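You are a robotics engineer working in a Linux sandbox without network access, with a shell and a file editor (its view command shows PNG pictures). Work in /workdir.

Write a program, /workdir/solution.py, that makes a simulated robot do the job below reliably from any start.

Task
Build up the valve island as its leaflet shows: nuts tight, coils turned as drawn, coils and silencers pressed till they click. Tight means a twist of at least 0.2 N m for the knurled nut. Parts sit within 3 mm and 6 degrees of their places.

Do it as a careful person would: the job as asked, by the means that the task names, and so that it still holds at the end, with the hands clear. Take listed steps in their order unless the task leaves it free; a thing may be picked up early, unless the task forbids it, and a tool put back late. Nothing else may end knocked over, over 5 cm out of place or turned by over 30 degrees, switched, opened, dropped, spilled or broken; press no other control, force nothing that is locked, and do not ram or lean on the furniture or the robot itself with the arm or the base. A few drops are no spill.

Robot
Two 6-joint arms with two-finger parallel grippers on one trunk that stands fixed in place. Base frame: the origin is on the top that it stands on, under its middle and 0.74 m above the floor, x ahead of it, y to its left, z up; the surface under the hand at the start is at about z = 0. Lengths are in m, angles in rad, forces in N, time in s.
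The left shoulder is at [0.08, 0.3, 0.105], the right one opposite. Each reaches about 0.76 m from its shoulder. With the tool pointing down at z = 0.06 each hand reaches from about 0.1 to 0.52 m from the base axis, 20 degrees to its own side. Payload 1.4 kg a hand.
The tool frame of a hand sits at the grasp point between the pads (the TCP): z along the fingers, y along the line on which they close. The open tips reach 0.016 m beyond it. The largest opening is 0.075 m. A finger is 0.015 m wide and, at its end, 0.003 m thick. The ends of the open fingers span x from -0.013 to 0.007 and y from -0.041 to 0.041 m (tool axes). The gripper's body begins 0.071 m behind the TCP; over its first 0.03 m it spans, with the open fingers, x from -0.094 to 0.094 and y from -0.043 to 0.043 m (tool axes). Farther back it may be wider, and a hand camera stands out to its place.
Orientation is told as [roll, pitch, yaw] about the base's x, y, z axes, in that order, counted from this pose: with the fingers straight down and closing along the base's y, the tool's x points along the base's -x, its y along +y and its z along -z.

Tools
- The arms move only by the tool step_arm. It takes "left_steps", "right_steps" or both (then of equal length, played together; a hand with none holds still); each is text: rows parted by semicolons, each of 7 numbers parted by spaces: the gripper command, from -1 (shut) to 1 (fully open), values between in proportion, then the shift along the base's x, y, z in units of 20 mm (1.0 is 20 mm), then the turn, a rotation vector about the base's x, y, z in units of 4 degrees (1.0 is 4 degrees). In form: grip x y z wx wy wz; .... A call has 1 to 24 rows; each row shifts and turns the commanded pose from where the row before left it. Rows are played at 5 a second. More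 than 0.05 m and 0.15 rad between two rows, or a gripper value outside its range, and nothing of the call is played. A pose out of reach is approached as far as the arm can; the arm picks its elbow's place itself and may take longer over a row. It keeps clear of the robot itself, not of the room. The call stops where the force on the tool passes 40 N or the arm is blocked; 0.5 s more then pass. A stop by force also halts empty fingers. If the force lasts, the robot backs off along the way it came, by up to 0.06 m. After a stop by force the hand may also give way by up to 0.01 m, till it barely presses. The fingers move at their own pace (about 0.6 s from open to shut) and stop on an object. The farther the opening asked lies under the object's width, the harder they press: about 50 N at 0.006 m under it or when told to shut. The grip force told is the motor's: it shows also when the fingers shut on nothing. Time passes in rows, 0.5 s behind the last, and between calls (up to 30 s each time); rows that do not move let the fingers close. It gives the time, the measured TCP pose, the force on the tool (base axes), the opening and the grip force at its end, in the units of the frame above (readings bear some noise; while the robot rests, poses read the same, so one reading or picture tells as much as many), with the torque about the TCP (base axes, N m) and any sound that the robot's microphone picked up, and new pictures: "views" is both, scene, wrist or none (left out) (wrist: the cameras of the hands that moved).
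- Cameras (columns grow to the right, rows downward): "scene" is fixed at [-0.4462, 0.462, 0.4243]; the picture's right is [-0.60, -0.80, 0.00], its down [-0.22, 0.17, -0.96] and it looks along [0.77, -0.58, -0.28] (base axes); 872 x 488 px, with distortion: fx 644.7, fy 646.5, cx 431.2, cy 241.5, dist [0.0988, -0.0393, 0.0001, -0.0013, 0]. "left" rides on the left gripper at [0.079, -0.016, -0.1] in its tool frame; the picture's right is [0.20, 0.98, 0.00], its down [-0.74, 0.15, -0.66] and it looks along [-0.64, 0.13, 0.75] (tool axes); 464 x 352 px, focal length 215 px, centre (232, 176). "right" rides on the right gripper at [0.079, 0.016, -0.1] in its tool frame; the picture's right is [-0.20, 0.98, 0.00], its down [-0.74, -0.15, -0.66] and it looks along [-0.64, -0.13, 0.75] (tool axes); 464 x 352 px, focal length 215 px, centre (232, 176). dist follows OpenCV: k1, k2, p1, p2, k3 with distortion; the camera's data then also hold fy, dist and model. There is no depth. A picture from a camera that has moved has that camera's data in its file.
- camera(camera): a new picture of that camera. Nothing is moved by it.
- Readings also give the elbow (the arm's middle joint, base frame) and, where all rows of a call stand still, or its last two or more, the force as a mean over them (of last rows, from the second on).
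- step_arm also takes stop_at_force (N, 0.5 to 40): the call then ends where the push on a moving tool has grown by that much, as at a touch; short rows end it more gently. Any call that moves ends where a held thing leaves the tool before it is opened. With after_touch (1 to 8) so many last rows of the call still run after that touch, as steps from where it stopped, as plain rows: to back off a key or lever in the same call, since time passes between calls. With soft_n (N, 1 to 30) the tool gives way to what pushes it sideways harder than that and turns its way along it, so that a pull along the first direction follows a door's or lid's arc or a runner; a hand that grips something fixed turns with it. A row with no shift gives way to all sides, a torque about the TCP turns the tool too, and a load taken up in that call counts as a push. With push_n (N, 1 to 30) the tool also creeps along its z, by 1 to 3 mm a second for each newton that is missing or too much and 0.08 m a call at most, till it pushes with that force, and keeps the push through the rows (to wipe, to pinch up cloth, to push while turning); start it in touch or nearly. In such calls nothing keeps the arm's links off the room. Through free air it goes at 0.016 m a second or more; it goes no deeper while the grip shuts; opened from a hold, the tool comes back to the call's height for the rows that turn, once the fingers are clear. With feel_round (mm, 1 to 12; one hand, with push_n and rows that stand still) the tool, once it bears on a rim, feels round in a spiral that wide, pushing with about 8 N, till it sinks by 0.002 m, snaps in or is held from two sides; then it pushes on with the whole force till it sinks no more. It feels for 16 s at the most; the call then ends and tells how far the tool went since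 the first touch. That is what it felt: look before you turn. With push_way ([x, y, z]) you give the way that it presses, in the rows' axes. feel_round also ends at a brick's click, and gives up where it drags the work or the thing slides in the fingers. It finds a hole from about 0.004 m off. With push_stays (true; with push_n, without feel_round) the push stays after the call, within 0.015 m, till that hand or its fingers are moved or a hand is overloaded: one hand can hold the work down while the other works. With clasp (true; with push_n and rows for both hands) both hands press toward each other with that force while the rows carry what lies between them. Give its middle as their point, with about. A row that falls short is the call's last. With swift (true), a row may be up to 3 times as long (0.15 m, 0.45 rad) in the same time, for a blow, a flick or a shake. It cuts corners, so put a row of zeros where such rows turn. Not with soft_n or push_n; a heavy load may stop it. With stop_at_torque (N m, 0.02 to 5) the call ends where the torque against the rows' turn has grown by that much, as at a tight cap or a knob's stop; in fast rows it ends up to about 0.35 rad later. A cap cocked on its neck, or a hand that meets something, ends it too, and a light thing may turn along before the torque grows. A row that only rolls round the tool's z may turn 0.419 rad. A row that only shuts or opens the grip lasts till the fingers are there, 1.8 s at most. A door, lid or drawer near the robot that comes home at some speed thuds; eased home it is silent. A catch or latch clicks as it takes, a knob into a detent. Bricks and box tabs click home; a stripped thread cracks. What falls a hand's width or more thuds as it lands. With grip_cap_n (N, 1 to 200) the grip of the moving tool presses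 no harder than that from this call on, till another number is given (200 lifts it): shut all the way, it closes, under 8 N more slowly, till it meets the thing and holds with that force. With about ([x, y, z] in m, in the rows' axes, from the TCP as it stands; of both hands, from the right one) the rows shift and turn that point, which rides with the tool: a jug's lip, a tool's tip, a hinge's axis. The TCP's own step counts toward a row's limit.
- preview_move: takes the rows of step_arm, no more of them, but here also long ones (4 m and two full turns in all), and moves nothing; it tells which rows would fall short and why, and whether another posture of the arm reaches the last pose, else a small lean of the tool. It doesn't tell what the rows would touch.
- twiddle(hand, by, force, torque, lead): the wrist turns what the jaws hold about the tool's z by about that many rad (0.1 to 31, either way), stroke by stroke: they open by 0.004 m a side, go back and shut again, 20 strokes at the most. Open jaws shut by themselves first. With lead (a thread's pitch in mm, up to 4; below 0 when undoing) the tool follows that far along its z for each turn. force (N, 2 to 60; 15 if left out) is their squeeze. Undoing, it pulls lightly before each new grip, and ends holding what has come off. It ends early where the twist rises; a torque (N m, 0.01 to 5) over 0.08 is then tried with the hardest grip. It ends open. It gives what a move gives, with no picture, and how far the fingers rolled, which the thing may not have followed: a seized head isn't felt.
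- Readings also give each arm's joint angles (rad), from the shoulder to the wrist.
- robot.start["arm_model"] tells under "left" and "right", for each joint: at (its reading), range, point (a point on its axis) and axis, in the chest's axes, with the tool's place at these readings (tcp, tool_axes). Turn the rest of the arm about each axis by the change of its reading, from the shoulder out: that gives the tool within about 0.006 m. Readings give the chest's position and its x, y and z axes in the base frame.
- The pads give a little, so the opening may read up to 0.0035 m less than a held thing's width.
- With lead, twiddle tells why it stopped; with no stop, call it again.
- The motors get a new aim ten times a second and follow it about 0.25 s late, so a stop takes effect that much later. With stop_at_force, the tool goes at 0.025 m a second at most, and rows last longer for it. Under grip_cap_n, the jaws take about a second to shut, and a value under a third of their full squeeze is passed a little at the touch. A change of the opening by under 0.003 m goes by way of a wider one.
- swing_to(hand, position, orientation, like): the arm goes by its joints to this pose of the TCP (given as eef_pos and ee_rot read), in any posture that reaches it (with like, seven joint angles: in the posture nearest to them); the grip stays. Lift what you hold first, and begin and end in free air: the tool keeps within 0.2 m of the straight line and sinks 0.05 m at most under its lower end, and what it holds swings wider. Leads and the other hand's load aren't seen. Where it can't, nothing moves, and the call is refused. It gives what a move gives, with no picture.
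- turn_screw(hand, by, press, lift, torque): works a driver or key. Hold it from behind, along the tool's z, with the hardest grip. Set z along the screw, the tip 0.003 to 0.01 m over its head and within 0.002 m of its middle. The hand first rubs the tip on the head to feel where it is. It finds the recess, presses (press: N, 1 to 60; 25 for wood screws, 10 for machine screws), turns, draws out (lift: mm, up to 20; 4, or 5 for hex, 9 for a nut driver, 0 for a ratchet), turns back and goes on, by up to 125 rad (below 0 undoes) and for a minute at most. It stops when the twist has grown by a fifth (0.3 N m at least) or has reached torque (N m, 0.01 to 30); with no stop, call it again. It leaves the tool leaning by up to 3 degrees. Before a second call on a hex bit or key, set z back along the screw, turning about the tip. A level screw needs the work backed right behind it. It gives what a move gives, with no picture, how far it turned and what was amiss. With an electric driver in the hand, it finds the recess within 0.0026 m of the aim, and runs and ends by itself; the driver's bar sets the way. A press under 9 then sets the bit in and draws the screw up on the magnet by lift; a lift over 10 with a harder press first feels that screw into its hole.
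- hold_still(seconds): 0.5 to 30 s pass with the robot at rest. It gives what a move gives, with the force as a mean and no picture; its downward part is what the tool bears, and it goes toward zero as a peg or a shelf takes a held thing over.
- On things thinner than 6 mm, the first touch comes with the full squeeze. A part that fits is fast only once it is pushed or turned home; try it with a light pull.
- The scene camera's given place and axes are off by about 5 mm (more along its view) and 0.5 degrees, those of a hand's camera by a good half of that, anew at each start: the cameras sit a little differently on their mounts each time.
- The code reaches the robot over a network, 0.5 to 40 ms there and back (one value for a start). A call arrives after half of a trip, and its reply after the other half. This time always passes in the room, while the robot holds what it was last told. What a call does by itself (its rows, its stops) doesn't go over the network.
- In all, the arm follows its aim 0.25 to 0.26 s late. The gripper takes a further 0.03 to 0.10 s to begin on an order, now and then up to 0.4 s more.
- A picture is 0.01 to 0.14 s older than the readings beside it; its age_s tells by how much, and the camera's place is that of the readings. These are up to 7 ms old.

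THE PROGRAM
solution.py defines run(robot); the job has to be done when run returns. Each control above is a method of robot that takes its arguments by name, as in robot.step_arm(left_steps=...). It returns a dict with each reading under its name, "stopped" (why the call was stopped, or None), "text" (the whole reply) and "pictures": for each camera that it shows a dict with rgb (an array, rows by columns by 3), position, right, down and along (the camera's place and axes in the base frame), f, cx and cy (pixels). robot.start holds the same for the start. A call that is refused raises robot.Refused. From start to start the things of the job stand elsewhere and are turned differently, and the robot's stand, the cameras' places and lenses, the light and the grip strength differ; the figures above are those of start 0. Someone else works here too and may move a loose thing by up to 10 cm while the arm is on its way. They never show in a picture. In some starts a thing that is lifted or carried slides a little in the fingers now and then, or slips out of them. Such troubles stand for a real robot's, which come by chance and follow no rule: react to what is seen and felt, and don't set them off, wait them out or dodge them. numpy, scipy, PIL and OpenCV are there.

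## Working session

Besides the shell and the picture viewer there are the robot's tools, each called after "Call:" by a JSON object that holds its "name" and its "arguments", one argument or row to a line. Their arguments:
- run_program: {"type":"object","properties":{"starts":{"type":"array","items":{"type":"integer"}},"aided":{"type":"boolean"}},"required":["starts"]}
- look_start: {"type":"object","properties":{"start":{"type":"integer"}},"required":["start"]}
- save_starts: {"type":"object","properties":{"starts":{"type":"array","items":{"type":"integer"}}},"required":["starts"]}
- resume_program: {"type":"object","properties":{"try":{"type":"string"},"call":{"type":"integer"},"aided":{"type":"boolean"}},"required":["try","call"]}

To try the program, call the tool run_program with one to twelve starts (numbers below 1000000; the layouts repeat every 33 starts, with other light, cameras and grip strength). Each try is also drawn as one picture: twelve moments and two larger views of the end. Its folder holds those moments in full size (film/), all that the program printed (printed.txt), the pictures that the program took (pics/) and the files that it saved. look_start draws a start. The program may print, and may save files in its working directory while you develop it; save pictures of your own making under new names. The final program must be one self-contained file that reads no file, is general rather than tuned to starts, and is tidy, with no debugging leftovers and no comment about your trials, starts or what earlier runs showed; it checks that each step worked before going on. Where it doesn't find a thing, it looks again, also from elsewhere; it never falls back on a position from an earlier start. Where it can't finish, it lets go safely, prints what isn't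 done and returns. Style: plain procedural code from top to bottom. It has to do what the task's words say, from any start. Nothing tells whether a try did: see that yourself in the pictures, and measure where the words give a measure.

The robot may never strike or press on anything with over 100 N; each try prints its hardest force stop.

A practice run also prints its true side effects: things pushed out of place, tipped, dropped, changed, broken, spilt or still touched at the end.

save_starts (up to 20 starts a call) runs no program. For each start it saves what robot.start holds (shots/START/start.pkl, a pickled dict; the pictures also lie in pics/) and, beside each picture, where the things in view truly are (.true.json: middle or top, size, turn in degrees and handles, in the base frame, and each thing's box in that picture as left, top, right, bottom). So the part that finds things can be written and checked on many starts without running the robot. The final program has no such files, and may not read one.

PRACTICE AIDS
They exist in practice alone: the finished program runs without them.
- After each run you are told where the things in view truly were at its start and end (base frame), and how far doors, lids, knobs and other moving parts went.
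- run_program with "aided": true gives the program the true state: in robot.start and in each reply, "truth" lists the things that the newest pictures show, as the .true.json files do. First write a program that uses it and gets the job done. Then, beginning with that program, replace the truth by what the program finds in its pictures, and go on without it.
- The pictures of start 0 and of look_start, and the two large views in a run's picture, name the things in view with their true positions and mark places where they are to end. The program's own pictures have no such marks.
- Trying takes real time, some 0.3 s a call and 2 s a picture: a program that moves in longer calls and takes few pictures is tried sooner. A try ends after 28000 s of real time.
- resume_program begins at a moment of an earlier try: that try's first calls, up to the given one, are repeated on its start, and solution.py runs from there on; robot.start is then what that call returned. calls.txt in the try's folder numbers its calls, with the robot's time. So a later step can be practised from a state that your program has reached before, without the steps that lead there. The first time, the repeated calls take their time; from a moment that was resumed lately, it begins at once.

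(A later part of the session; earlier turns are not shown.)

```bash
cd /workdir; cat src/50_motion.py src/60_look.py
```

```text
# ---------------------------------------------------------------- room to move

def beads(a, b, radius, spacing):
    """Balls in a row from a to b (mm), as rows of x, y, z and radius in m."""
    n = int(norm(np.subtract(b, a)) / spacing) + 2
    return np.c_[np.linspace(a, b, n), np.full(n, radius)] / 1000


def placed(T, balls):
    return np.c_[apply(T, balls[:, :3]), balls[:, 3]]


POLE = np.vstack([beads((0, 0, 0), (0, 0, 25), 52, 25), beads((0, 0, 60), (-5, 0, 85), 40, 25),
                  beads((-10, 0, 110), (-200, 0, 600), 21, 25)])
UPPER_ARM = np.vstack([beads((0, 0, 0), (0, 0, 45), 44, 25), beads((0, 0, 70), (0, 0, 190), 34, 25),
                       beads((0, 0, 215), (0, 0, 264), 46, 25)])
FOREARM = beads((45, 0, 55), (245, 0, 60), 35, 25)
WRIST = beads((45, 0, -30), (50, 0, -74), 38, 50)
FOOT_PLATES = shape(*[box(24, 96, y - 100, y + 100, 0, 3) for y in (-300, 300)])
FITTINGS = shape(box(-60, -46, -64, 64, -22, -6))
LEAFLET_STAND = shape(box(-9, 120, -220, 220, 0, 320))
LOOSE_TOP = 0.055
CELL = 0.01
GRID = np.stack(np.meshgrid(np.arange(-0.4, 1.0, CELL), np.arange(-1.1, 1.1, CELL), 0.0, indexing="ij"), -1)[:, :, 0]


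def on_map(table, P):
    """What a map of the table holds under these points."""
    cells = np.rint((P[..., :2] - GRID[0, 0, :2]) / CELL).astype(int).clip(0, np.array(table.shape) - 1)
    return table[cells[..., 0], cells[..., 1]]


def hand_balls(hand, width):
    """Balls that cover the hand, its camera and its fingers."""
    half, s = max(43, width * 500 + 25) - 4, SIDE[hand]
    rail = [(-3, -half, 66), (92, -half, 66), (92, half, 66), (-3, half, 66)]
    rows = [beads(a, b, 4, 16) for a, b in zip(rail, rail[1:] + rail[:1])]
    rows += [beads((44, 0, 115), (44, 0, 190), 35, 40), beads((-86, -17 * s, 108), (-84, -17 * s, 110), 19, 9),
             beads((-65, -14 * s, 118), (0, 0, 145), 11, 25)]
    for side in (-1, 1):
        y = side * (width * 500 + np.array([1, 2, 6.5, 23, 16]))
        rows += [beads(a, b, 1, 6) for a, b in (
            ((-6, y[1], -15), (11, y[1], -15)), ((-6, y[1], -15), (-6, y[2], 13)), ((-6, y[2], 13), (-6, y[3], 52)),
            ((11, y[1], -15), (31, y[2], 13)), ((31, y[2], 13), (48, y[4], 34)), ((48, y[4], 34), (72, y[3], 62)),
            ((11, y[0], -13), (72, y[0], 62)))]
    return np.vstack(rows)


def part_balls(kind):
    """Balls along the edges of a part."""
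    rows = []
    for P in SHAPES[kind]["solids"]:
        if len(P) == 8:
            rows += [beads(P[i] * 1000, P[i | bit] * 1000, 0, 8) for i in range(8) for bit in (1, 2, 4) if not i & bit]
        else:
            rows.append(np.c_[P[::2], np.zeros(len(P) // 2)])
    return np.vstack(rows)


def arm_balls(hand, frames):
    """Balls that cover the arm's foot and its two long links."""
    foot = beads((60, 300 * SIDE[hand], 0), (60, 300 * SIDE[hand], 60), 38, 30)
    return foot, np.vstack([placed(frames[1], UPPER_ARM), placed(frames[2], FOREARM)])


def whole_arm(hand, q=None):
    frames = links(ARMS[hand]["base"], joints(hand) if q is None else q)
    return np.vstack([*arm_balls(hand, frames), placed(frames[3], WRIST), placed(frames[6], hand_balls(hand, OPEN))])


def things(but=()):
    """What stands on the table, as pairs of pose and model."""
    out = [(part["pose"], SHAPES[part["kind"]]) for part in WORLD["parts"]
           if part["state"] in ("loose", "placed") and not any(part is other for other in but)]
    out += [(np.eye(4), FOOT_PLATES), (WORLD["manifold"], SHAPES["manifold"]), (WORLD["manifold"], FITTINGS),
            (WORLD["leaflet"], LEAFLET_STAND)]
    return [(T, model) for T, model in out if T is not None]


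def room(hand, width=None, but=(), floor=LOOSE_TOP, other=None):
    """Gathers what clearance() needs: the moving balls and all that they must keep off."""
    arm, held = ARMS[hand], ARMS[hand]["held"]
    tool = hand_balls(hand, max(arm["width"], arm["grip"]) if width is None else width)
    if held:
        tool = np.vstack([tool, placed(held["in_hand"], part_balls(held["kind"]))])
    boxes = [(inv(T), P.min(0), P.max(0)) for T, model in things(but) for P in model["solids"]]
    into, low, high = (np.array(column) for column in zip(*boxes))
    return {"hand": hand, "tool": tool, "opening": width, "floor": floor,
            "fixed": np.vstack([POLE + (0, 0, 0, 0.004), whole_arm(OTHER[hand], other) + (0, 0, 0, 0.014)]),
            "turn": into[:, :3, :3].transpose(0, 2, 1),
            "offset": (into[:, :3, 3] - (low + high) / 2)[:, None], "half": (high - low)[:, None] / 2}


def ball_gap(A, B):
    return (cdist(A[:, :3], B[:, :3]) - A[:, 3:] - B[:, 3]).min()


def clearance(space, q):
    """The least distance of the arm at these joint angles from anything else."""
    frames = links(ARMS[space["hand"]]["base"], q)
    tool = np.vstack([placed(frames[6], space["tool"]), placed(frames[3], WRIST)])
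    foot, arm = arm_balls(space["hand"], frames)
    balls = np.vstack([tool, arm[5:]])
    beyond = np.abs(balls[:, :3] @ space["turn"] + space["offset"]) - space["half"]
    gaps = norm(beyond.clip(0)) + beyond.max(2).clip(None, 0) - balls[:, 3]
    wrist_ahead = apply(inv(frames[0]), frames[4][:3, 3])[0] - 0.06
    return min(gaps.min(), ball_gap(balls, space["fixed"]), ball_gap(tool, np.vstack([foot, arm[:-4]])), wrist_ahead,
               (tool[:, 2] - tool[:, 3]).min() - space["floor"], (on_map(WORLD["open"], balls) - balls[:, 3]).min())


def between(a, b, step):
    """Joint angles on the way from a to b, with the wrist's joints allowed longer steps."""
    return np.linspace(a, b, int(norm((b - a) * (1, 1, 1, 0.7, 0.6, 0.5)) / step) + 2)[1:]


def route(space, start, goal, margin):
    """Joint angles through which the arm gets from start to goal with room to spare, or None."""
    ends = [(q, clearance(space, q)) for q in (start, goal)]

    def free(q):
        return clearance(space, q) > min([margin] + [gap - 0.002 + 0.03 * norm(q - end) for end, gap in ends])

    def open_way(a, b):
        way = between(a, b, 0.035)
        return all(free(q) for q in way[2::5]) and all(free(q) for q in way)

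    if open_way(start, goal):
        return [goal]
    chance = np.random.default_rng(0)
    trees = [[(start, [])], [(goal, [goal])]]
    for attempt in range(300):
        share = (0.5, 0.0, 1.0)[attempt % 3] if attempt < 12 else chance.uniform()
        q = start + share * (goal - start)
        lift = 0.08 * (attempt // 3 + 1) if attempt < 12 else chance.uniform(0, 0.4)
        q = q + lift * np.array([0, -0.6, -0.4, 0.6, 0, 0]) + chance.normal(0, 0.3 * (attempt >= 12), 6)
        q = q.clip(JOINT_LOW + 0.12, JOINT_HIGH - 0.12)
        if not free(q) or tilt_of(forward(BASES["left"], q)) > 1.0:
            continue
        ways = [next((way for node, way in sorted(tree, key=lambda n: norm(n[0] - q))[:3] if open_way(node, q)), None)
                for tree in trees]
        if None not in ways:
            return ways[0] + [q] + ways[1][::-1]
        for tree, way in zip(trees, ways):
            if way is not None:
                tree.append((q, way + [q]))
    return None


# ---------------------------------------------------------------- moving

def rows(hand, path, opening):
    """The steps along a path, rounded as the robot takes them, and the pose that they lead to."""
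    at, steps = path[0], []
    for T in path[1:]:
        step = np.round((T - at)[:3, 3] / 0.02, 2)
        turn = np.round(Rotation.from_matrix(T[:3, :3] @ at[:3, :3].T).as_rotvec(degrees=True) / 4, 2)
        at = frame(Rotation.from_rotvec(4 * turn, degrees=True).as_matrix() @ at[:3, :3], at[:3, 3] + 0.02 * step)
        steps.append(" ".join("%.2f" % v for v in (2 * opening / OPEN - 1, *step, *turn)))
    return {hand + "_steps": "; ".join(steps)}, at


def play(hand, aims, **options):
    """Sends the hand through these poses (as the motors read them); tells whether it ran to their end."""
    arm, path = ARMS[hand], [ARMS[hand]["aim"]]
    for aim in aims:
        last, d = path[-1], delta(path[-1], aim)
        n = int(max(norm(d[:3]) / 0.045, norm(d[3:]) / 0.145)) + 1
        path += [moved(last, d * k / n) for k in range(1, n)] + [aim]
    for first in range(1, len(path), 24):
        steps, end = rows(hand, [arm["aim"]] + path[first:first + 24], arm["grip"])
        reply = note(WORLD["robot"].step_arm(**steps, **options))
        arm["aim"] = end
        WORLD["heard"] += str(reply.get("heard") or "")
        log('play', hand, len(path[first:first + 24]), options, 'lag', mm(delta(arm['aim'], arm['read'])), 'F', arm['force'], 'T', arm['torque'], 'w', arm['width'], reply[hand + '_grasp_force'])  # DEV
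        lag = norm(delta(arm["aim"], arm["read"]) * (1, 1, 1, 0.1, 0.1, 0.1))
        if reply["stopped"] or "out of reach" in reply["text"] or lag > 0.03:
            arm["aim"] = arm["read"]
            if reply["stopped"] or lag > 0.008:
                return False
    return True


def as_read(hand, T):
    """The pose that the motors read when the hand truly is at T."""
    q = inverse(ARMS[hand]["base"], T)
    if np.isnan(q).any():
        return T @ inv(hand_pose(hand)) @ ARMS[hand]["read"]
    return forward(BASES[hand], q - ARMS[hand]["offsets"])


def leeway(hand, T):
    """How far the joints stay from their limits at one or many poses; below zero out of reach."""
    q = inverse(ARMS[hand]["base"], T)
    both = np.stack([q, q - ARMS[hand]["offsets"]])
    return np.nan_to_num(np.minimum(both - JOINT_LOW, JOINT_HIGH - both).min(axis=(0, -1)), nan=-1.0)


def posture(hand, T):
    return inverse(ARMS[hand]["base"], T)


def glide(hand, T, stride=0.02, **options):
    """Moves the hand straight to T."""
    start, goal = ARMS[hand]["aim"], as_read(hand, T)
    d = delta(start, goal)
    n = int(max(norm(d[:3]) / stride, norm(d[3:]) / 0.12)) + 1
    return play(hand, [moved(start, d * (k + 1) / n) for k in range(n)], **options)


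def come_to_rest(hand):
    """In free air the hand rests about where it is told to; this corrects the record of that after a push."""
    arm = ARMS[hand]
    arm["aim"] = moved(arm["aim"], 0.6 * delta(arm["aim"], arm["read"]))


def berth(hand, poses, opening):
    """The robot keeps well off its own body. Asks it how much room it has to spare at these poses."""
    arm = ARMS[hand]
    if abs(arm["grip"] - opening) > 0.001:
        grip(hand, opening)
    way = np.linspace(joints(hand), posture(hand, poses[0]), 4)[1:-1] - arm["offsets"]
    beside = [shift(x, y) @ poses[-1] for by in (0.004, 0.009) for x, y in ((by, 0), (0, by), (-by, 0), (0, -by))]
    path = [arm["aim"]] + [forward(BASES[hand], q) for q in way] + [as_read(hand, T) for T in [*poses, *beside]]
    text = WORLD["robot"].preview_move(**rows(hand, path, opening)[0])["text"]
    short = re.search(r"fall short: row ([\d, ]*\d).*robot's body", text)
    spare = [1.0] * len(way) + [-1.0] * len(poses) + [0.0042] * 4 + [0.0065] * 4
    return min(spare[int(row) - 1] for row in short.group(1).split(",")) if short else 1.0


def travel(hand, goal, margin=0.02):
    """Takes the arm to these joint angles round all that is in the way; tells whether it got there."""
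    arm = ARMS[hand]
    for _ in range(2):
        space, start = room(hand), joints(hand)
        stops = route(space, start, goal, margin) or route(space, start, goal, margin / 3)
        if stops is None:
            log('NO ROUTE', hand, start, goal)  # DEV
            return False
        way = np.vstack([between(a, b, 0.06) for a, b in zip([start] + stops, stops)])
        if play(hand, [forward(BASES[hand], q - arm["offsets"]) for q in way]):
            come_to_rest(hand)
            return True
        if arm["held"] and arm["width"] < 0.003:
            break
        margin += 0.02
    return False


def grip(hand, width, **options):
    ARMS[hand]["grip"] = min(max(width, 0.0), OPEN)
    return play(hand, [ARMS[hand]["aim"]], **options)


# ---------------------------------------------------------------- looking round

TABLE_TONE = np.array([-0.31, 0.0], np.float32)
PARKED = np.array([0.0, -0.4, 1.75, 1.4, 0.0, 0.0])


def tones(rgb):
    """Red and blue against green, as logarithms."""
    level = np.log(cv2.GaussianBlur(np.asarray(rgb, np.float32), (0, 0), 0.9) + 6)
    return level[..., ::2] - level[..., 1:2]


def balance_colours(hand, rgb):
    """Finds a camera's colour cast from the grey gripper and the table."""
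    tone = tones(rgb)
    off = tone - TABLE_TONE
    table = norm(off - np.median(tone[300:340, 120:340], axis=(0, 1))) < 0.15
    ARMS[hand]["cast"] = np.median(off[table], axis=0) if table.any() else np.zeros(2, np.float32)


def look(hand, picture=None):
    """A picture of the hand's camera, with all that is needed to use it later."""
    rgb = (picture or WORLD["robot"].camera(camera=hand)["pictures"][hand])["rgb"]
    rgb = np.ascontiguousarray(rgb, np.uint8)
    arm = ARMS[hand]
    if "cast" not in arm:
        balance_colours(hand, rgb)
    view = {"hand": hand, "rgb": rgb, "image": cv2.GaussianBlur(rgb.astype(np.float32), (0, 0), 0.6),
            "joints": arm["joints"], "width": arm["width"], "tone": tones(rgb) - arm["cast"]}
    into, robot = inv(camera_pose(view)), np.zeros(SIZE, np.uint8)
    own = arm_balls(hand, links(arm["base"], joints(hand)))
    for ball in placed(into, np.vstack([POLE, whole_arm(OTHER[hand]), *own])):
        if ball[2] > 0.02:
            cv2.circle(robot, pixels(ball[:3]).astype(int).tolist(), int((ball[3] + 0.003) * FOCAL / ball[2]), 1, -1)
    view["mask"] = gripper_mask(hand, arm["width"]) | robot
    table, green = (norm(view["tone"] - TABLE_TONE) < 0.15) & (view["mask"] == 0), view["image"][..., 1]
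    view["light"] = green / (np.median(green[table]) if table.any() else 100)
    view["table"] = (table & (view["light"] > 0.38)).astype(np.uint8)
    view["colours"] = colours(view)
    view["edges"] = cv2.Canny(view["image"].round().astype(np.uint8), 20, 45, L2gradient=True) > 0
    return view


def in_sight(camera, mask, P, far):
    """Which points a camera sees from near enough and steeply enough, and their pixels."""
    Q = apply(inv(camera), P)
    uv, distance = pixels(Q), norm(Q)
    seen = in_picture(uv, 6) & (distance < far) & (camera[2, 3] - P[..., 2] > 0.45 * distance)
    return seen & (sample(mask, uv) == 0), uv


def footprint(T, solids, margin):
    """The cells of the map that lie under the solids or near them."""
    cells = (apply(T, np.vstack(solids))[:, 1::-1] - GRID[0, 0, 1::-1]) / CELL
    under = cv2.fillConvexPoly(np.zeros(GRID.shape[:2], np.uint8), cv2.convexHull(np.rint(cells).astype(np.int32)), 1)
    return grown(under, round(margin / CELL)) > 0


def map_table():
    """Maps where bare table was seen. Wide stretches without any may hold something tall, and the arms keep off."""
    bare, looks = np.zeros(GRID.shape[:2], bool), np.zeros(GRID.shape[:2])
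    for view in WORLD["views"]:
        camera = camera_pose(view)
        seen, uv = in_sight(camera, view["mask"], GRID, 0.6)
        bare |= seen & (sample(cv2.erode(view["table"], np.ones((5, 5), np.uint8)), uv) > 0)
        looks += in_sight(camera, grown(view["mask"], 10), GRID, 0.45)[0] * view["fresh"]
    known = bare | (GRID[..., 0] < 0.33) & (np.abs(GRID[..., 1]) < 0.39) | (norm(np.abs(GRID) - (0, 0.3, 0)) < 0.16)
    for T, model in things():
        known |= footprint(T, model["solids"], 0.04)
    wide = grown(cv2.distanceTransform((~known).astype(np.uint8), cv2.DIST_L2, 5) > 9, 13) & ~known
    inside, outside = (cv2.distanceTransform(cells, cv2.DIST_L2, 5) for cells in (wide, 1 - wide))
    WORLD.update(bare=bare, looks=looks, open=(outside - inside) * CELL)


def go_and_look(hand, merit, least):
    """Looks from the posture whose camera pose has the most merit, if that is worth it."""
    ARMS[hand]["grip"] = OPEN
    arm, chance, space = ARMS[hand], WORLD["chance"], room(hand)
    Q = chance.uniform((-1.9, -0.7, 0.8, -0.75, -0.25, -1.95), (1.9, 0.9, 2.4, 0.25, 0.25, 1.95), (1500, 6))
    Q[:, 3] += np.pi - Q[:, 1] - Q[:, 2]
    poses = [(q, forward(arm["base"], q)) for q in Q[Q[:, 3] < 1.42]]
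    rated = [(merit(T @ arm["mount"]), q) for q, T in poses if 0.095 < T[2, 3] < 0.26]
    rated = sorted((r for r in rated if r[0] > least), key=lambda r: -r[0] / (6 + norm(r[1] - joints(hand))))
    for q in itertools.islice((q for _, q in rated if clearance(space, q) > 0.025), 3):
        if travel(hand, q, 0.025):
            return look(hand)
    return None


def keep(view):
    """Adds a view to what is known of the table."""
    WORLD["views"].append(view)
    view["fresh"] = True
    found = all(part["state"] != "placed" for part in WORLD["parts"]) and find_manifold(view)
    if found:
        add_sighting(view, found)
        if WORLD["manifold"] is None:
            seen = camera_pose(view) @ found["pose"]
            WORLD["manifold"] = frame(rz(yaw_of(seen)), (*seen[:2, 3], MANIFOLD_TOP))
        calibrate()
    map_table()


def sweep(hand):
    """Looks over the arm's half of the table until all of it was seen twice."""
    mask, cells = grown(gripper_mask(hand, OPEN), 10), GRID[::3, ::3]
    half = (cells[..., 0] > 0) & (cells[..., 1] * SIDE[hand] > -0.03) & (norm(cells - BASES[hand]) < 0.68)
    half &= norm(cells - BASES[hand] * (1, 1, 0)) > 0.06
    for _ in range(14):
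        looks, inside = WORLD["looks"][::3, ::3], WORLD["open"][::3, ::3]
        need = half * ((looks == 0) * (inside > -0.06) + (inside > 0.01) * (2 - looks).clip(0) ** 2)
        P, need = cells[need > 0], need[need > 0]
        view = len(P) and go_and_look(hand, lambda camera: need @ in_sight(camera, mask, P, 0.45)[0], 10)
        if not view:
            break
        keep(view)


def look_at(hand, point, distance, earlier=()):
    """Looks at a point from about this distance, and otherwise than from the earlier camera poses."""
    mask = grown(gripper_mask(hand, OPEN), 20)

    def merit(camera):
        seen, uv = in_sight(camera, mask, np.array([point]), 0.45)
        novelty = min([1.0] + [norm(delta(camera, other) * (5, 5, 5, 1, 1, 1)) for other in earlier if seen[0]])
        off = np.r_[(uv[0] - (232, 100)) / (200, 110), (norm(camera[:3, 3] - point) - distance) / 0.12]
        return seen[0] * novelty / (1 + off @ off)

    return go_and_look(hand, merit, 0.02)


def park(hand):
    return np.abs(joints(hand) - PARKED).max() < 0.12 or travel(hand, PARKED)


def survey():
    """Draws both arms back, calibrates them and maps the table."""
    first = {hand: look(hand, WORLD["robot"].start["pictures"][hand]) for hand in SIDE}
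    for hand in SIDE:
        play(hand, [forward(BASES[hand], q) for q in between(joints(hand), PARKED, 0.06)])
    for hand in SIDE:
        view = look(hand)
        calibrate_mount(hand, [first[hand], view])
        keep(look(hand, view))
    for hand in SIDE:
        sweep(hand)
        park(hand)
    for hand in SIDE if WORLD["manifold"] is not None else ():
        calibrate_mount(hand, [view for view in WORLD["views"] if view["hand"] == hand])
        for _ in range(6):
            earlier = [camera_pose(s) for s in WORLD["sightings"] if s["hand"] == hand and norm(s["pose"][:3, 3]) < 0.3]
            view = len(earlier) < 6 and look_at(hand, WORLD["manifold"][:3, 3], 0.19, earlier)
            if not view:
                break
            keep(view)
        park(hand)
```

```bash
cd /workdir; cat src/65_find.py src/67_hunt.py
```

```text
# ---------------------------------------------------------------- finding the leaflet and the parts

def find_leaflet():
    """Finds the leaflet's board from the notch that its foot leaves in the bare table, then from its edges."""
    bare, guesses = WORLD["bare"].astype(np.float32), []
    around = np.stack(np.meshgrid(*[np.arange(-32, 33) * CELL] * 2, indexing="ij"), -1)
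    for yaw in yaw_of(WORLD["manifold"]) + np.radians(np.arange(-40, 41)):
        x, y = np.moveaxis(around @ rz(yaw)[:2, :2], -1, 0)
        beyond = np.maximum(-x, np.abs(y) - 0.21)
        kernel = np.sign(beyond) * (np.abs(beyond) < 0.03) * (x < 0.12)
        match = cv2.filter2D(bare, -1, kernel / (kernel > 0).sum())
        guesses.append((match.max(), frame(rz(yaw), GRID.reshape(-1, 3)[match.argmax()])))
    match, foot = max(guesses, key=lambda guess: guess[0])
    fits = [(view, fit(view["image"], view["mask"], SHAPES["leaflet"], inv(camera_pose(view)) @ foot @ LEAFLET_LEAN,
                       spread(4, 4, 2, 0.4, 0.4, 0.8), (6, 4, 3, 2))) for view in WORLD["views"]]
    steps = [delta(foot, camera_pose(view) @ f["pose"] @ inv(LEAFLET_LEAN))
             for view, f in fits if f["score"] > 0.7 and f["count"] > 80]
    log('leaflet', match, foot[:2, 3], np.degrees(yaw_of(foot)), len(steps))  # DEV
    if match > 0.6 and len(steps) > 3:
        WORLD["leaflet"] = moved(foot, np.median(steps, axis=0) * (1, 1, 0, 0, 0, 1)) @ LEAFLET_LEAN


def colours(view):
    """For each colour of the parts, the pixels that have it."""
    red, blue = np.moveaxis(view["tone"], -1, 0)
    out = {"blue": blue > 0.25, "yellow": blue < -0.28, "red": (red > 0.2) & (blue >= -0.28)}
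    dark = view["light"] < 0.55 * cv2.morphologyEx(view["light"].clip(0, 1.2), cv2.MORPH_CLOSE, np.ones((81, 81)))
    gaudy = cv2.morphologyEx(sum(out.values()).astype(np.uint8), cv2.MORPH_OPEN, np.ones((3, 3)))
    out["grey"] = ((norm(view["tone"] - TABLE_TONE) > 0.15) | dark) & (grown(gaudy, 2) == 0)
    return {colour: cv2.morphologyEx(found.astype(np.uint8), cv2.MORPH_CLOSE, np.ones((5, 5)))
            for colour, found in out.items()}


def covered(view, but):
    """The pixels where the robot or a known thing is in the picture."""
    into, mask = inv(camera_pose(view)), np.zeros(SIZE, np.uint8)
    for T, model in things(but):
        paint(mask, (SHAPES["leaflet"] if model is LEAFLET_STAND else model)["solids"], into @ T)
    return grown(mask, 3) | view["mask"]


def place_of(part):
    return apply(part["pose"], middle(part["kind"]))


def settled(kind, pose):
    """The nearest pose in which the part rests flat on the table, or None if it is far from any."""
    for lying in (lying @ spin for lying in RESTS[kind] for spin in spins(kind)):
        flat = pose @ inv(lying)
        if tilt_of(flat) < 0.1 and abs(flat[2, 3]) < 0.01:
            return frame(rz(yaw_of(flat)), apply(pose, middle(kind)) * (1, 1, 0)) @ lying
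    return None


def fit_lying(view, mask, part, slack, reaches):
    """Fits a part that lies about where it is thought to.

    Gives a find: the part's pose, how sure that is, and a weight that falls with edges that the part can't explain.
    """
    camera, kind = camera_pose(view), part["kind"]
    lever = twists(part["pose"], shift(*place_of(part)))
    turn = 0.01 if kind in ROUND and abs(part["pose"][2, 2]) > 0.9 else 2 * slack
    found = fit(view["image"], mask, SHAPES[kind], inv(camera) @ part["pose"],
                lever @ spread(slack, slack, 1.5, 0.4, 0.4, turn) @ lever.T, reaches)
    figure = paint(np.zeros(SIZE, np.uint8), SHAPES[kind]["solids"], found["pose"])
    inside, outside = (view["colours"][part["colour"]][(area > 0) & (mask == 0)]
                       for area in (figure, grown(figure, 5) - grown(figure, 2)))
    likeness = inside.sum() / (len(inside) + 1) - outside.sum() / (len(outside) + 1)
    sure = found["score"] * np.clip(likeness / 0.6, 0, 1) * min(1, found["seen"] / 0.7)
    own = traced(SHAPES[kind], found["pose"])[view["edges"] & (grown(figure, 1) > mask)]
    return {"kind": kind, "colour": part["colour"], "pose": camera @ found["pose"], "sure": sure,
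            "weight": (max(0.0, sure - 0.3) * (own.sum() + 1) / (len(own) + 1)) ** 2 * np.sqrt(found["count"])}


def lay_over(view, mask, blob, kind, pose):
    """Shifts a part over the table till its figure lies on the blob. Gives how well they agree, and the pose."""
    camera, goal = camera_pose(view), cv2.moments(blob)
    for _ in range(2):
        figure = paint(np.zeros(SIZE, np.uint8), SHAPES[kind]["solids"], inv(camera) @ pose) & ~mask
        uv = np.array([(m["m10"], m["m01"]) / np.float64(m["m00"] + 1e-6) for m in (goal, cv2.moments(figure))])
        there, here = on_plane(camera, uv, apply(pose, middle(kind))[2])
        pose = shift(*(there - here)) @ pose
    return cv2.countNonZero(figure & blob) / cv2.countNonZero(figure | blob), pose


def spot(view, mask, wanted, fallen):
    """The finds of the wanted parts in a view; with `fallen`, also of those that don't stand upright."""
    camera, finds = camera_pose(view), []
    for colour, kind in sorted({(part["colour"], part["kind"]) for part in wanted}):
        count, labels, stats, centres = cv2.connectedComponentsWithStats(view["colours"][colour] & ~mask)
        places = on_plane(camera, np.nan_to_num(centres), middle(kind)[2])
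        near = in_sight(camera, np.zeros(SIZE, np.uint8), places, 0.48)[0]
        for label in (k for k in range(1, count) if near[k] and stats[k, 4] > 30):
            blob, place = (labels == label).astype(np.uint8), shift(*places[label, :2])
            size = paint(np.zeros(SIZE, np.uint8), SHAPES[kind]["solids"], inv(camera) @ place).sum()
            for lying in RESTS[kind][:None if fallen else 1] if 0.3 * size < stats[label, 4] < 2.8 * size else ():
                guesses = [lay_over(view, mask, blob, kind, place @ frame(rz(yaw)) @ lying) for yaw in yaws(kind, lying)]
                fits = [fit_lying(view, mask, {"kind": kind, "colour": colour, "pose": pose}, 5, (5, 3, 2, 2))
                        for overlap, pose in sorted(guesses, key=lambda g: -g[0])[:8 if fallen else 4] if overlap > 0.4]
                finds += sorted((f for f in fits if f["sure"] > 0.4), key=lambda f: -f["weight"])[:1 + fallen]
    return finds


def yaws(kind, lying):
    """The turns about the vertical that make a difference for a part that lies so."""
    return [0.0] if kind in ROUND and abs(lying[2, 2]) > 0.9 else np.radians(np.arange(0, 360, 15))


def apart(kind, A, B):
    """How far two poses of a part are from each other, with its turn counted at 3 cm from its middle."""
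    axes = [2] if kind in ROUND else [0, 2]
    return norm((A - B)[:3] @ np.r_[middle(kind), 1]) + 0.03 * norm((A - B)[:3, axes].T).max()


def gather(views, wanted, fallen):
    """Tries each different find of any view in all views that show its place. Gives them, the weightiest first."""
    masks = [covered(view, [part for part in WORLD["parts"] if part["state"] == "loose"]) for view in views]
    finds, out = [find for view, mask in zip(views, masks) for find in spot(view, mask, wanted, fallen)], []
    for find in sorted(finds, key=lambda find: -find["weight"]):
        if not any(alike(find, other) and apart(find["kind"], find["pose"], other["pose"]) < 0.015 for other in out):
            weights = [fit_lying(view, mask, find, 5, (6, 4, 3, 2, 2))["weight"] for view, mask in zip(views, masks)
                       if in_sight(camera_pose(view), view["mask"], place_of(find)[None], 0.48)[0][0]]
            out.append(dict(find, weight=max(find["weight"], sum(weights))))
    return sorted(out, key=lambda find: -find["weight"])


def take_stock(views, fallen):
    """Gives each part whose place isn't known the surest find of its sort that is not another part."""
    lost = [part for part in WORLD["parts"] if part["state"] == "lost"]
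    for find in gather(views, lost, fallen):
        taken = any(norm(place_of(part) - place_of(find)) < 0.022 for part in WORLD["parts"] if part["state"] == "loose")
        part = next((part for part in lost if part["state"] == "lost" and alike(part, find)), None)
        if part and not taken and find["weight"] > 0.9 and find["sure"] > 0.58:
            part.update(state="loose", pose=find["pose"])
            log('FOUND', part['colour'], part['kind'], place_of(part) * 1e3, 'tilt', np.degrees(tilt_of(part['pose'])), find['weight'], find['sure'])  # DEV


def alike(a, b):
    return (a["kind"], a["colour"]) == (b["kind"], b["colour"])


def search(part):
    """Looks for a lost part: first round its last place, then over the whole table. Tells whether it was found."""
    views = []
    if part["pose"] is not None:
        last = place_of(part) * (1, 1, 0)
        hand = min(SIDE, key=lambda hand: norm(BASES[hand] - last))
        park(OTHER[hand])
        for aside in ((0, 0, 0), (0, 0, 0), (0.08, 0, 0), (0, 0.08, 0), (-0.08, 0, 0), (0, -0.08, 0)):
            views += filter(None, [look_at(hand, last + aside, 0.24, [camera_pose(view) for view in views])])
            if len(views) > 1:
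                take_stock(views, True)
            if part["state"] == "loose":
                return True
    for view in WORLD["views"]:
        view["fresh"] = False
    map_table()
    for hand in SIDE:
        park(OTHER[hand])
        sweep(hand)
    take_stock([view for view in WORLD["views"] if view["fresh"]], True)
    return part["state"] == "loose"


# ---------------------------------------------------------------- finding a part that lies anyhow on or by the island

def known_scene(camera, colour):
    """For each pixel: how far off the known things are, whether they may show this colour, and their edges."""
    rays = np.dstack([(np.mgrid[:SIZE[0], :SIZE[1]].T[..., ::-1].swapaxes(0, 1) - CENTRE) / FOCAL, np.ones(SIZE)])
    depth, coloured, edges = np.ones(SIZE), np.zeros(SIZE, bool), np.zeros(SIZE, np.uint8)
    for T, model in things():
        X = inv(camera) @ T
        own = next((part["colour"] for part in WORLD["parts"] if part["pose"] is T), "grey")
        for k, (P, E) in enumerate(zip(model["solids"], model["planes"])):
            at, E = np.nonzero(paint(np.zeros(SIZE, np.uint8), [P], X)), E @ inv(X)
            slope = rays[at] @ E[:, :3].T
            distance = np.where(slope < -1e-6, -E[:, 3] / np.minimum(slope, -1e-6), 0).max(1)
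            shows = "grey" if model is SHAPES["valve"] and k else own
            coloured[at] = np.where(distance < depth[at], shows == colour or model is FITTINGS or model is LEAFLET_STAND, coloured[at])
            depth[at] = np.minimum(depth[at], distance)
    return depth, coloured


def clues(view, colour):
    """For each pixel, how much it speaks for a strange part of this colour, and how far off the known things are."""
    camera = camera_pose(view)
    depth, coloured = known_scene(camera, colour)
    view["known"] = grown(traced(island_shape(), inv(camera) @ WORLD["manifold"]), 1)
    others = [part for part in WORLD["parts"] if part["state"] == "loose"]
    busy = np.zeros(SIZE, np.uint8)
    for T, model in things():
        if model is not SHAPES["manifold"]:
            paint(busy, model["solids"][model is SHAPES["valve"]:], inv(camera) @ T)
    strange = view["edges"] & ((view["known"] | view["mask"]) == 0)
    edgy = np.exp(-(cv2.distanceTransform((~strange).astype(np.uint8), cv2.DIST_L2, 5) / 2.5) ** 2)
    like = grown(view["colours"][colour], 1) > 0
    evidence = np.where(like, 0.8 * (grown(coloured, 2) == 0) - 0.3, -1.0) + edgy * np.where(grown(busy, 2), 0.4, 1.0)
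    evidence[(view["mask"] > 0) | np.pad(np.zeros(np.subtract(SIZE, 2), bool), 1, constant_values=True)] = 0
    return np.dstack([cv2.GaussianBlur(evidence, (0, 0), 1.0) * (evidence != 0), depth]).astype(np.float32)


def likely_poses(part, views, centre):
    """Breeds poses of the part round a point that suit the clues of all views and rest on what is there."""
    kind, chance = part["kind"], np.random.default_rng(0)
    cloud = (chance.permutation(part_balls(kind))[:64, :3] - middle(kind)).astype(np.float32)
    maps = [(inv(camera_pose(view)).astype(np.float32), clues(view, part["colour"])) for view in views]
    relief = np.zeros((600, 600), np.float32)
    for P in sorted((apply(T, P) for T, model in things() for P in model["solids"]), key=lambda P: P[:, 2].max()):
        cv2.fillConvexPoly(relief, cv2.convexHull(((P - centre)[:, :2] * 1000 + 300).astype(np.int32)), P[:, 2].max())
    relief = cv2.erode(relief, np.ones((3, 3)))

    def rate(turns, places):
        P = cloud @ turns.as_matrix().astype(np.float32).swapaxes(1, 2) + places[:, None].astype(np.float32)
        over = P[..., 2] - sample(relief, (P - centre)[..., :2] * 1000 + 300)
        total = -2 * (over < -0.003).mean(1) - 30 * (over.min(1) - 0.005).clip(0)
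        for into, clue in maps:
            Q = apply(into, P)
            evidence, depth = np.moveaxis(sample(clue, pixels(Q)), -1, 0)
            total += (evidence * (Q[..., 2] < depth + 0.002)).mean(1) / len(maps)
        return total

    turns = Rotation.random(30000, chance)
    places = chance.uniform((-0.12, -0.12, 0.005), (0.12, 0.12, 0.1), (30000, 3)) + centre * (1, 1, 0)
    for stray, wobble in ((5, 1.5), (4, 1.0), (3, 0.6), (2, 0.3), (1.5, 0.2), (1, 0.1), (0.7, 0.06), (0, 0)):
        best = np.argsort(-rate(turns, places))[:3000]
        axes = turns[best].as_matrix()[:, :, [2] if kind in ROUND else [0, 2]]
        crowd = np.tril(cdist(places[best], places[best]) < 0.012, -1).sum(1)
        niches = np.c_[places[best] / 0.008, axes.reshape(len(best), -1) / 0.5]
        best = best[np.argsort(np.arange(len(best)) + 3 * crowd + 400 * np.tril(cdist(niches, niches) < 1, -1).sum(1))]
        best = best[:300].repeat(30) if stray else best[:60]
        turns = Rotation.from_rotvec(chance.normal(0, wobble, (len(best), 3)) * chance.uniform(size=(len(best), 1))) * turns[best]
        places = places[best] + chance.normal(0, stray / 1000, (len(best), 3))
    return [frame(R, place) @ shift(*-middle(kind)) for R, place in zip(turns.as_matrix(), places)], rate


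def hunt(part, views, centre):
    kind = part["kind"]
    poses, rate = likely_poses(part, views, centre)
    pictures = [(view["image"], view["mask"], inv(camera_pose(view))) for view in views]

    def judge(pose):
        lever = twists(pose, shift(*apply(pose, middle(kind))))
        found = fit_jointly(pictures, among_things(dict(part, pose=pose)), pose, lever @ spread(4, 4, 4, 15, 15, 15) @ lever.T, (5, 4, 3, 2, 2))
        found["clue"] = rate(Rotation.from_matrix(found["pose"][None, :3, :3]), apply(found["pose"], middle(kind))[None])[0]
        found["merit"] = found["count"] / (found["points"] + 40) + 0.5 * found["clue"]
        return found

    fits = sorted(map(judge, poses), key=lambda f: -f["merit"])
    about = shift(*middle(kind))
    fits += [judge(fits[0]["pose"] @ about @ frame(R) @ inv(about)) for R in Rotation.create_group("O").as_matrix()]
    return sorted(fits, key=lambda f: -f["merit"])
```

```bash
cd /workdir; cat src/70_plan.py src/90_run.py
```

```text
# ---------------------------------------------------------------- choosing grasps

PINCH = shift(-0.002, 0, 0.008)
MOST_LEAN = np.radians(61)
TOLL = {"valve": 2.0, "nut": 2.0, "coil": 2.0, "silencer": 4.0}
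MOST_TIP = {"valve": 0.4, "nut": 0.27, "coil": 0.4, "silencer": 0.01}
ENTRY = {"valve": 0.040, "nut": 0.012, "coil": 0.0235, "silencer": 0.0115}


def grasps(centre, width, turns, cost=0.0, gape=18, leans=np.arange(-180, 180, 7.5)):
    """Poses of the hand that pinch a part at this point (mm), along the y axes of the turns."""
    return [{"pose": frame(R @ ry(lean), np.array(centre) / 1000) @ PINCH, "width": width / 1000,
             "opening": (width + gape) / 1000, "cost": cost} for R in turns for lean in np.radians(leans)]


def spares_part(kind, grasp):
    """Whether the hand, as it closes, meets the part with nothing but its pads."""
    balls = placed(grasp["pose"], np.vstack([hand_balls(hand, width) for hand in SIDE
                                             for width in (grasp["width"] + 0.01, grasp["opening"])]))
    return all(((balls[:, :3] @ E[:, :3].T + E[:, 3]).max(1) - balls[:, 3]).min() > 0.003
               for E in SHAPES[kind]["planes"])


ACROSS, ALONG, UPRIGHT = [np.eye(3), rz(np.pi)], [rz(QUARTER), rz(-QUARTER)], [rx(QUARTER), rx(-QUARTER)]
ALL_ROUND = [rz(a) for a in np.radians(np.arange(0, 360, 30))]
GRASPS = {kind: [grasp for grasp in options if spares_part(kind, grasp)] for kind, options in {
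    "valve": [*grasps((-10, 0, 16), 28, ACROSS), *grasps((14, 0, 16), 28, ACROSS, 0.5, 12),
              *grasps((2, 0, 14), 27.7, UPRIGHT), *grasps((28, 0, 42.5), 9.8, ALONG, 1.5),
              *grasps((28, 0, 42.5), 9.8, ALL_ROUND, 2.0, 18, (-45, -20, -5))],
    "nut": [*grasps((0, 0, 11.5), 26, ACROSS[:1]), *grasps((0, 0, 14), 26, ACROSS[:1], 0.5, 10),
            *grasps((0, 0, 7), 26, ACROSS[:1], 0.2), *grasps((0, 0, 3), 26, ACROSS[:1], 0.4),
            *grasps((0, 0, 8), 15.8, UPRIGHT, 0.4)],
    "coil": [*grasps((0, 0, 16), 27.8, ACROSS), *grasps((0, 0, 13), 27.8, ACROSS, 0.4, 12),
             *grasps((8, 0, 13), 45.7, ALONG, 0.7), *grasps((0, 0, 13), 25.8, UPRIGHT, 0.4)],
    "silencer": [*grasps((0, 0, 29), 16, ACROSS[:1]),
                 *[grasp for x in (-5, 5) for grasp in grasps((x, 0, 30), 16, ACROSS[:1], 0.6, 12, range(-125, 130, 5))]],
}.items()}


def heights(kind, pose):
    """How far a part at this pose must be lifted straight up, and how far before it is carried off."""
    return (ENTRY[kind] + 0.008, ENTRY[kind] + 0.028) if on_island(pose) else (0.025, 0.065)


def on_island(pose):
    return np.all(np.abs(apply(inv(WORLD["manifold"]), pose[:3, 3])[:2]) < (0.048, 0.114))


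def above(hand, T, height):
    """A pose about this high over T, drawn toward the shoulder or leaning more if the arm needs that."""
    inward = (BASES[hand] - T[:3, 3])[:2]
    poses = [shift(*(by * inward / norm(inward)), height) @ T for by in (0, 0.015, 0.03, 0.045, 0.06)]
    eased = forward(ARMS[hand]["base"], posture(hand, poses[0]).clip(JOINT_LOW + 0.11, JOINT_HIGH - 0.11))
    return next((pose for pose in poses[:5 if norm(inward) > 0.25 else 1] if leeway(hand, pose) > 0.025), eased)


def elbow_room(space, T, near, hover):
    """The least clearance of the arm on its way down to T; below zero also where the arm would not go there."""
    hand = space["hand"]
    poses = np.array([above(hand, T, hover), shift(z=near) @ T, shift(z=near / 2) @ T, T])
    if leeway(hand, poses).min() < 0.005:
        return -1.0
    gap = min(clearance(space, q) for q in posture(hand, poses))
    by_the_body = T[0, 3] < 0.21 and abs(T[1, 3]) < 0.52
    return min(gap, berth(hand, poses, space["opening"])) if gap > 0.004 and by_the_body else gap


def grasp_room(hand, part, grasp):
    return room(hand, grasp["opening"], [part], -0.02, PARKED)


def spins(kind):
    """The turns about its own axis that leave a part the same."""
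    return np.array([frame(rz(a)) for a in np.radians(np.arange(0, 360 if kind in ROUND else 1, 10))])


def grasp_costs(kind, poses, lift):
    """How awkward each grasp is for a part at each pose, by pose, hand, grasp and spin."""
    spun, balls = poses[:, None] @ spins(kind), hand_balls("left", 0.03)
    balls[:, 3] += 0.004 * (balls[:, 2] > 0.04)
    costs = np.full((len(poses), 2, len(GRASPS[kind]), spun.shape[1]), np.inf, np.float32)
    for g, grasp in enumerate(GRASPS[kind]):
        up = spun[:, :, 2] @ grasp["pose"]
        fits = (up[..., 2] > np.cos(MOST_LEAN)) & (np.abs(up[..., 1]) < 0.14)
        fits[fits] = (up[fits][:, ::2] @ balls[:, ::2].T - balls[:, 3]).min(1) + up[fits][:, 3] > 0.0005
        for h, hand in enumerate(SIDE if fits.any() else ()):
            T = spun[fits] @ grasp["pose"]
            spare = np.minimum(leeway(hand, T), leeway(hand, shift(z=lift) @ T))
            cost = grasp["cost"] + 5 * (1 - T[:, 2, 2]) + 0.03 / spare.clip(0.01)
            costs[:, h, g][fits] = np.where(spare > 0.02, cost, np.inf)
    return costs


def can_pick(part):
    kind, hands = part["kind"], list(SIDE)
    near, hover = heights(kind, part["pose"])
    costs = grasp_costs(kind, part["pose"][None], near)[0]
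    return any(elbow_room(grasp_room(hands[h], part, GRASPS[kind][g]),
                          part["pose"] @ spins(kind)[s] @ GRASPS[kind][g]["pose"], near, hover) > 0.008
               for h, g, s in np.argwhere(costs < 1.5))


def stopovers(part):
    """Poses on free table at which the part could be set down, to be gripped anew."""
    free = WORLD["bare"] & ~footprint(WORLD["manifold"], SHAPES["manifold"]["solids"][:1], 0.03)
    for T, model in things([part]):
        free &= ~footprint(T, model["solids"], CELL)
    gap = cv2.distanceTransform(free.astype(np.uint8), cv2.DIST_L2, 5) * CELL
    places = GRID[(gap > (0.055 if part["kind"] == "valve" else 0.035)) & (GRID[..., 0] > 0.1)
                  & (norm(GRID - (0.06, 0, 0)) < 0.52)]
    if not len(places):
        return []
    chance, rests = WORLD["chance"], RESTS[part["kind"]][:1 if tilt_of(part["pose"]) < 0.3 else None]
    rests = [lying for lying in rests if apply(lying, middle(part["kind"]))[2] < 0.03]
    return [frame(rz(chance.uniform(-np.pi, np.pi)), place) @ rests[k % len(rests)]
            for k, place in enumerate(chance.choice(places, 400 if part["kind"] in ROUND else 1500))]


def tipping_costs(kind):
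    """A part may be let go a little aslant and tip onto its face. What it costs to so end one grasp as another."""
    pinches = np.array([grasp["pose"] @ inv(PINCH) for grasp in GRASPS[kind]])
    apart = norm(np.moveaxis(pinches[:, None] - pinches, -2, -1))
    allowed = (apart[..., 1] + apart[..., 3] < 1e-6) & (apart[..., 2] < MOST_TIP[kind])
    return np.where(np.kron(np.eye(2), allowed), np.tile(0.5 * apart[..., 2] + 4 * apart[..., 2] ** 2, (2, 2)), np.inf)


def cheapest_chain(costs, tipping, goals, toll):
    """The cheapest way from pose 0 to a goal, given the costs by pose and grasp. Pose 1 is the seat.

    Each move is told as the pose and grasp with which it begins and those with which it ends.
    """
    to_go, choices, every = np.where(goals, 0, np.inf).astype(np.float32), [], np.arange(costs.shape[1])
    for _ in range(4):
        onward = costs + to_go[:, None]
        at_seat, onward[1] = onward[1].copy(), np.inf
        on_table = tipping + onward.min(0)
        seated, release = at_seat <= on_table.min(1), on_table.argmin(1)
        total = costs + np.minimum(at_seat, on_table.min(1)) + toll
        choices.append((total.argmin(1), np.where(seated, 1, onward.argmin(0)[release]), np.where(seated, every, release)))
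        to_go = np.minimum(to_go, total.min(1))
    chain, at = [], 0
    for grasp_at, goal_of, release_of in reversed(choices):
        if not goals[at]:
            g = grasp_at[at]
            chain.append(((at, g), (goal_of[g], release_of[g])))
            at = goal_of[g]
    return to_go[0], chain


def cramp(part, pose, hand, grasp, at_seat):
    """What it costs that the hand has little room for this grasp, or has failed with one like it."""
    T = pose @ grasp["pose"]
    gap = elbow_room(grasp_room(hand, part, grasp), T, *heights(part["kind"], pose)) + 0.008 * at_seat
    failures = sum(h == hand and norm(delta(T, F) * (20, 20, 20, 1, 1, 1)) < 0.4 for h, F in WORLD["failed"])
    return failures + max(0.0, 0.006 / (gap - 0.002) - 0.6) if gap > 0.004 + 0.006 * at_seat else np.inf


def plan(part, seat, between_poses=()):
    """The first move of the best way to bring a part to its seat, by way of these poses if need be; else None.

    With no seat, it is the best move to any of these poses.
    """
    kind, turns = part["kind"], spins(part["kind"])
    poses = np.array([part["pose"], WORLD["manifold"] @ (np.eye(4) if seat is None else seat), *between_poses])
    goals = np.arange(len(poses)) > 1 if seat is None else np.arange(len(poses)) == 1
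    costs = grasp_costs(kind, poses, heights(kind, poses[0])[0])
    costs[1] = 2 * grasp_costs(kind, poses[1:2], heights(kind, poses[1])[0])[0]
    costs = costs.reshape(len(poses), -1, len(turns))
    useful = np.isfinite(costs).any(axis=(0, 2))
    options = list(itertools.compress(itertools.product(SIDE, GRASPS[kind]), useful))
    costs, tipping, checked = costs[:, useful], tipping_costs(kind)[np.ix_(useful, useful)].astype(np.float32), set()
    least = costs.min(2)
    for _ in range(2000 if options else 0):
        total, chain = cheapest_chain(least, tipping, goals, TOLL[kind])
        if not np.isfinite(total):
            break
        ends = [(p, g, costs[p, g].argmin()) for move in chain for p, g in move]
        if checked.issuperset(ends):
            (_, g, s), (p, release, t) = ends[:2]
            (hand, grasp), goal = options[g], poses[p] @ turns[t]
            return {"part": part, "hand": hand, "grasp": grasp, "start": poses[0] @ turns[s], "rest": goal,
                    "goal": goal @ options[release][1]["pose"] @ inv(grasp["pose"]), "last": p == 1, "cost": total}
        for p, g, s in set(ends) - checked:
            costs[p, g, s] += cramp(part, poses[p] @ turns[s], *options[g], at_seat=p == 1)
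            least[p, g] = costs[p, g].min()
        checked.update(ends)
    return None


def next_move(parts, seat):
    """The move to begin with, for whichever of these parts gets to the seat most easily."""
    moves = list(filter(None, (plan(part, seat) for part in parts)))
    if all(move["cost"] > 2 * TOLL[move["part"]["kind"]] + 0.6 for move in moves):
        moves += filter(None, (plan(part, seat, stopovers(part)) for part in parts))
    return min(moves, key=lambda move: move["cost"], default=None)


# ---------------------------------------------------------------- the job

def leaflet_steps():
    """What goes where on the manifold, in the leaflet's order."""
    steps = [("valve", colour, (0, y, 0), colour + " valve") for colour, y in STATIONS.items()]
    steps += [("nut", "grey", (-14, y, 28), "nut of the %s valve" % colour) for colour, y in STATIONS.items()]
    steps += [("coil", "grey", (28, y, 28), "coil of the %s valve" % colour) for colour, y in STATIONS.items()]
    steps += [("silencer", "yellow", (0, 94 * side, -11.5), hand + " silencer") for hand, side in SIDE.items()]
    return [{"kind": kind, "colour": colour, "seat": shift(*np.array(at) / 1000), "name": name}
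            for kind, colour, at, name in steps]


def move_aside(part):
    """Sets a loose part down on free table."""
    for _ in range(4):
        move = (part["state"] == "loose" or search(part)) and plan(part, None, stopovers(part))
        if not move or carry_out(move):
            break


def make_way(steps):
    """Moves aside the parts that could no longer be picked up once the earlier ones are on the manifold."""
    real = WORLD["parts"]
    for part in [part for part in real if part["state"] == "loose" and part["kind"] in ("nut", "coil", "silencer")]:
        earlier = itertools.takewhile(lambda step: step["kind"] != part["kind"], steps)
        WORLD["parts"] = real + [dict(step, state="placed", pose=WORLD["manifold"] @ step["seat"]) for step in earlier]
        shut_in = norm(place_of(part) - WORLD["manifold"][:3, 3]) < 0.15 and not can_pick(part)
        WORLD["parts"] = real
        if shut_in:
            move_aside(part)


def carry_out(move, seat=None):
    """Picks the part up and sets it down or on its seat. What fails is noted, so that it is next tried otherwise."""
    hand, part, grasp = move["hand"], move["part"], move["grasp"]
    log('MOVE', part['kind'], hand, 'cost', move['cost'], 'last', move['last'], 'from', place_of(part) * 1e3, 'to', move['goal'][:3, 3] * 1e3, 'w', grasp['opening'], 'lean', np.degrees(np.arcsin(-(move['start'] @ grasp['pose'])[2, 0]))); snap()  # DEV
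    part["pose"] = move["start"]
    if not pick(hand, part, grasp):
        WORLD["failed"].append((hand, move["start"] @ grasp["pose"]))
        log('  PICK FAILED')  # DEV
        return False
    if put_on(hand, move["goal"], seat) if move["last"] else set_down(hand, move["goal"], move["rest"]):
        return True
    log('  PUT FAILED')  # DEV
    if ARMS[hand]["held"]:
        WORLD["failed"].append((hand, move["goal"] @ grasp["pose"]))
        set_down(hand, move["start"], move["start"])
    return False


def finish(hand, part):
    """Tightens a part that was just put on, if it is a nut, and checks by eye that it sits as drawn."""
    if part["kind"] == "nut":
        done = any(tighten(part) for _ in range(3))
    else:
        part["off"] = off_seat(look(hand), part)
        done = sits(part["off"])
    log('  CHECK', done)  # DEV
    if not done and part["off"] is None:
        part["state"] = "lost"
    elif not done:
        part.update(state="loose", pose=moved(part["pose"], part["off"]))
    return done


def install(step):
    """Brings a part of the step's sort onto its seat; tells whether it sits there."""
    for _ in range(14):
        parts = [part for part in WORLD["parts"] if alike(part, step) and part["state"] != "placed"]
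        for part in parts:
            if part["state"] == "lost":
                search(part)
        move = next_move([part for part in parts if part["state"] == "loose"], step["seat"])
        if move is None:
            log('NOTE no move', step['name'], [(p['state'], p['pose'] is not None and place_of(p) * 1e3) for p in parts])  # DEV
            return False
        if carry_out(move, step["seat"]) and move["last"] and finish(move["hand"], move["part"]):
            return True
    return False


def run(robot):
    begin(robot)
    steps = leaflet_steps()
    WORLD["parts"] = [{"kind": step["kind"], "colour": step["colour"], "state": "lost", "pose": None}
                      for step in steps + [{"kind": "stand", "colour": "grey"}]]
    survey()
    find_leaflet()
    map_table()
    take_stock(WORLD["views"], False)
    make_way(steps)
    while steps and install(steps[0]):
        steps.pop(0)
    for hand in SIDE:
        park(hand)
    print("Not done: " + ", ".join(step["name"] for step in steps) if steps else "The valve island is built.")
```

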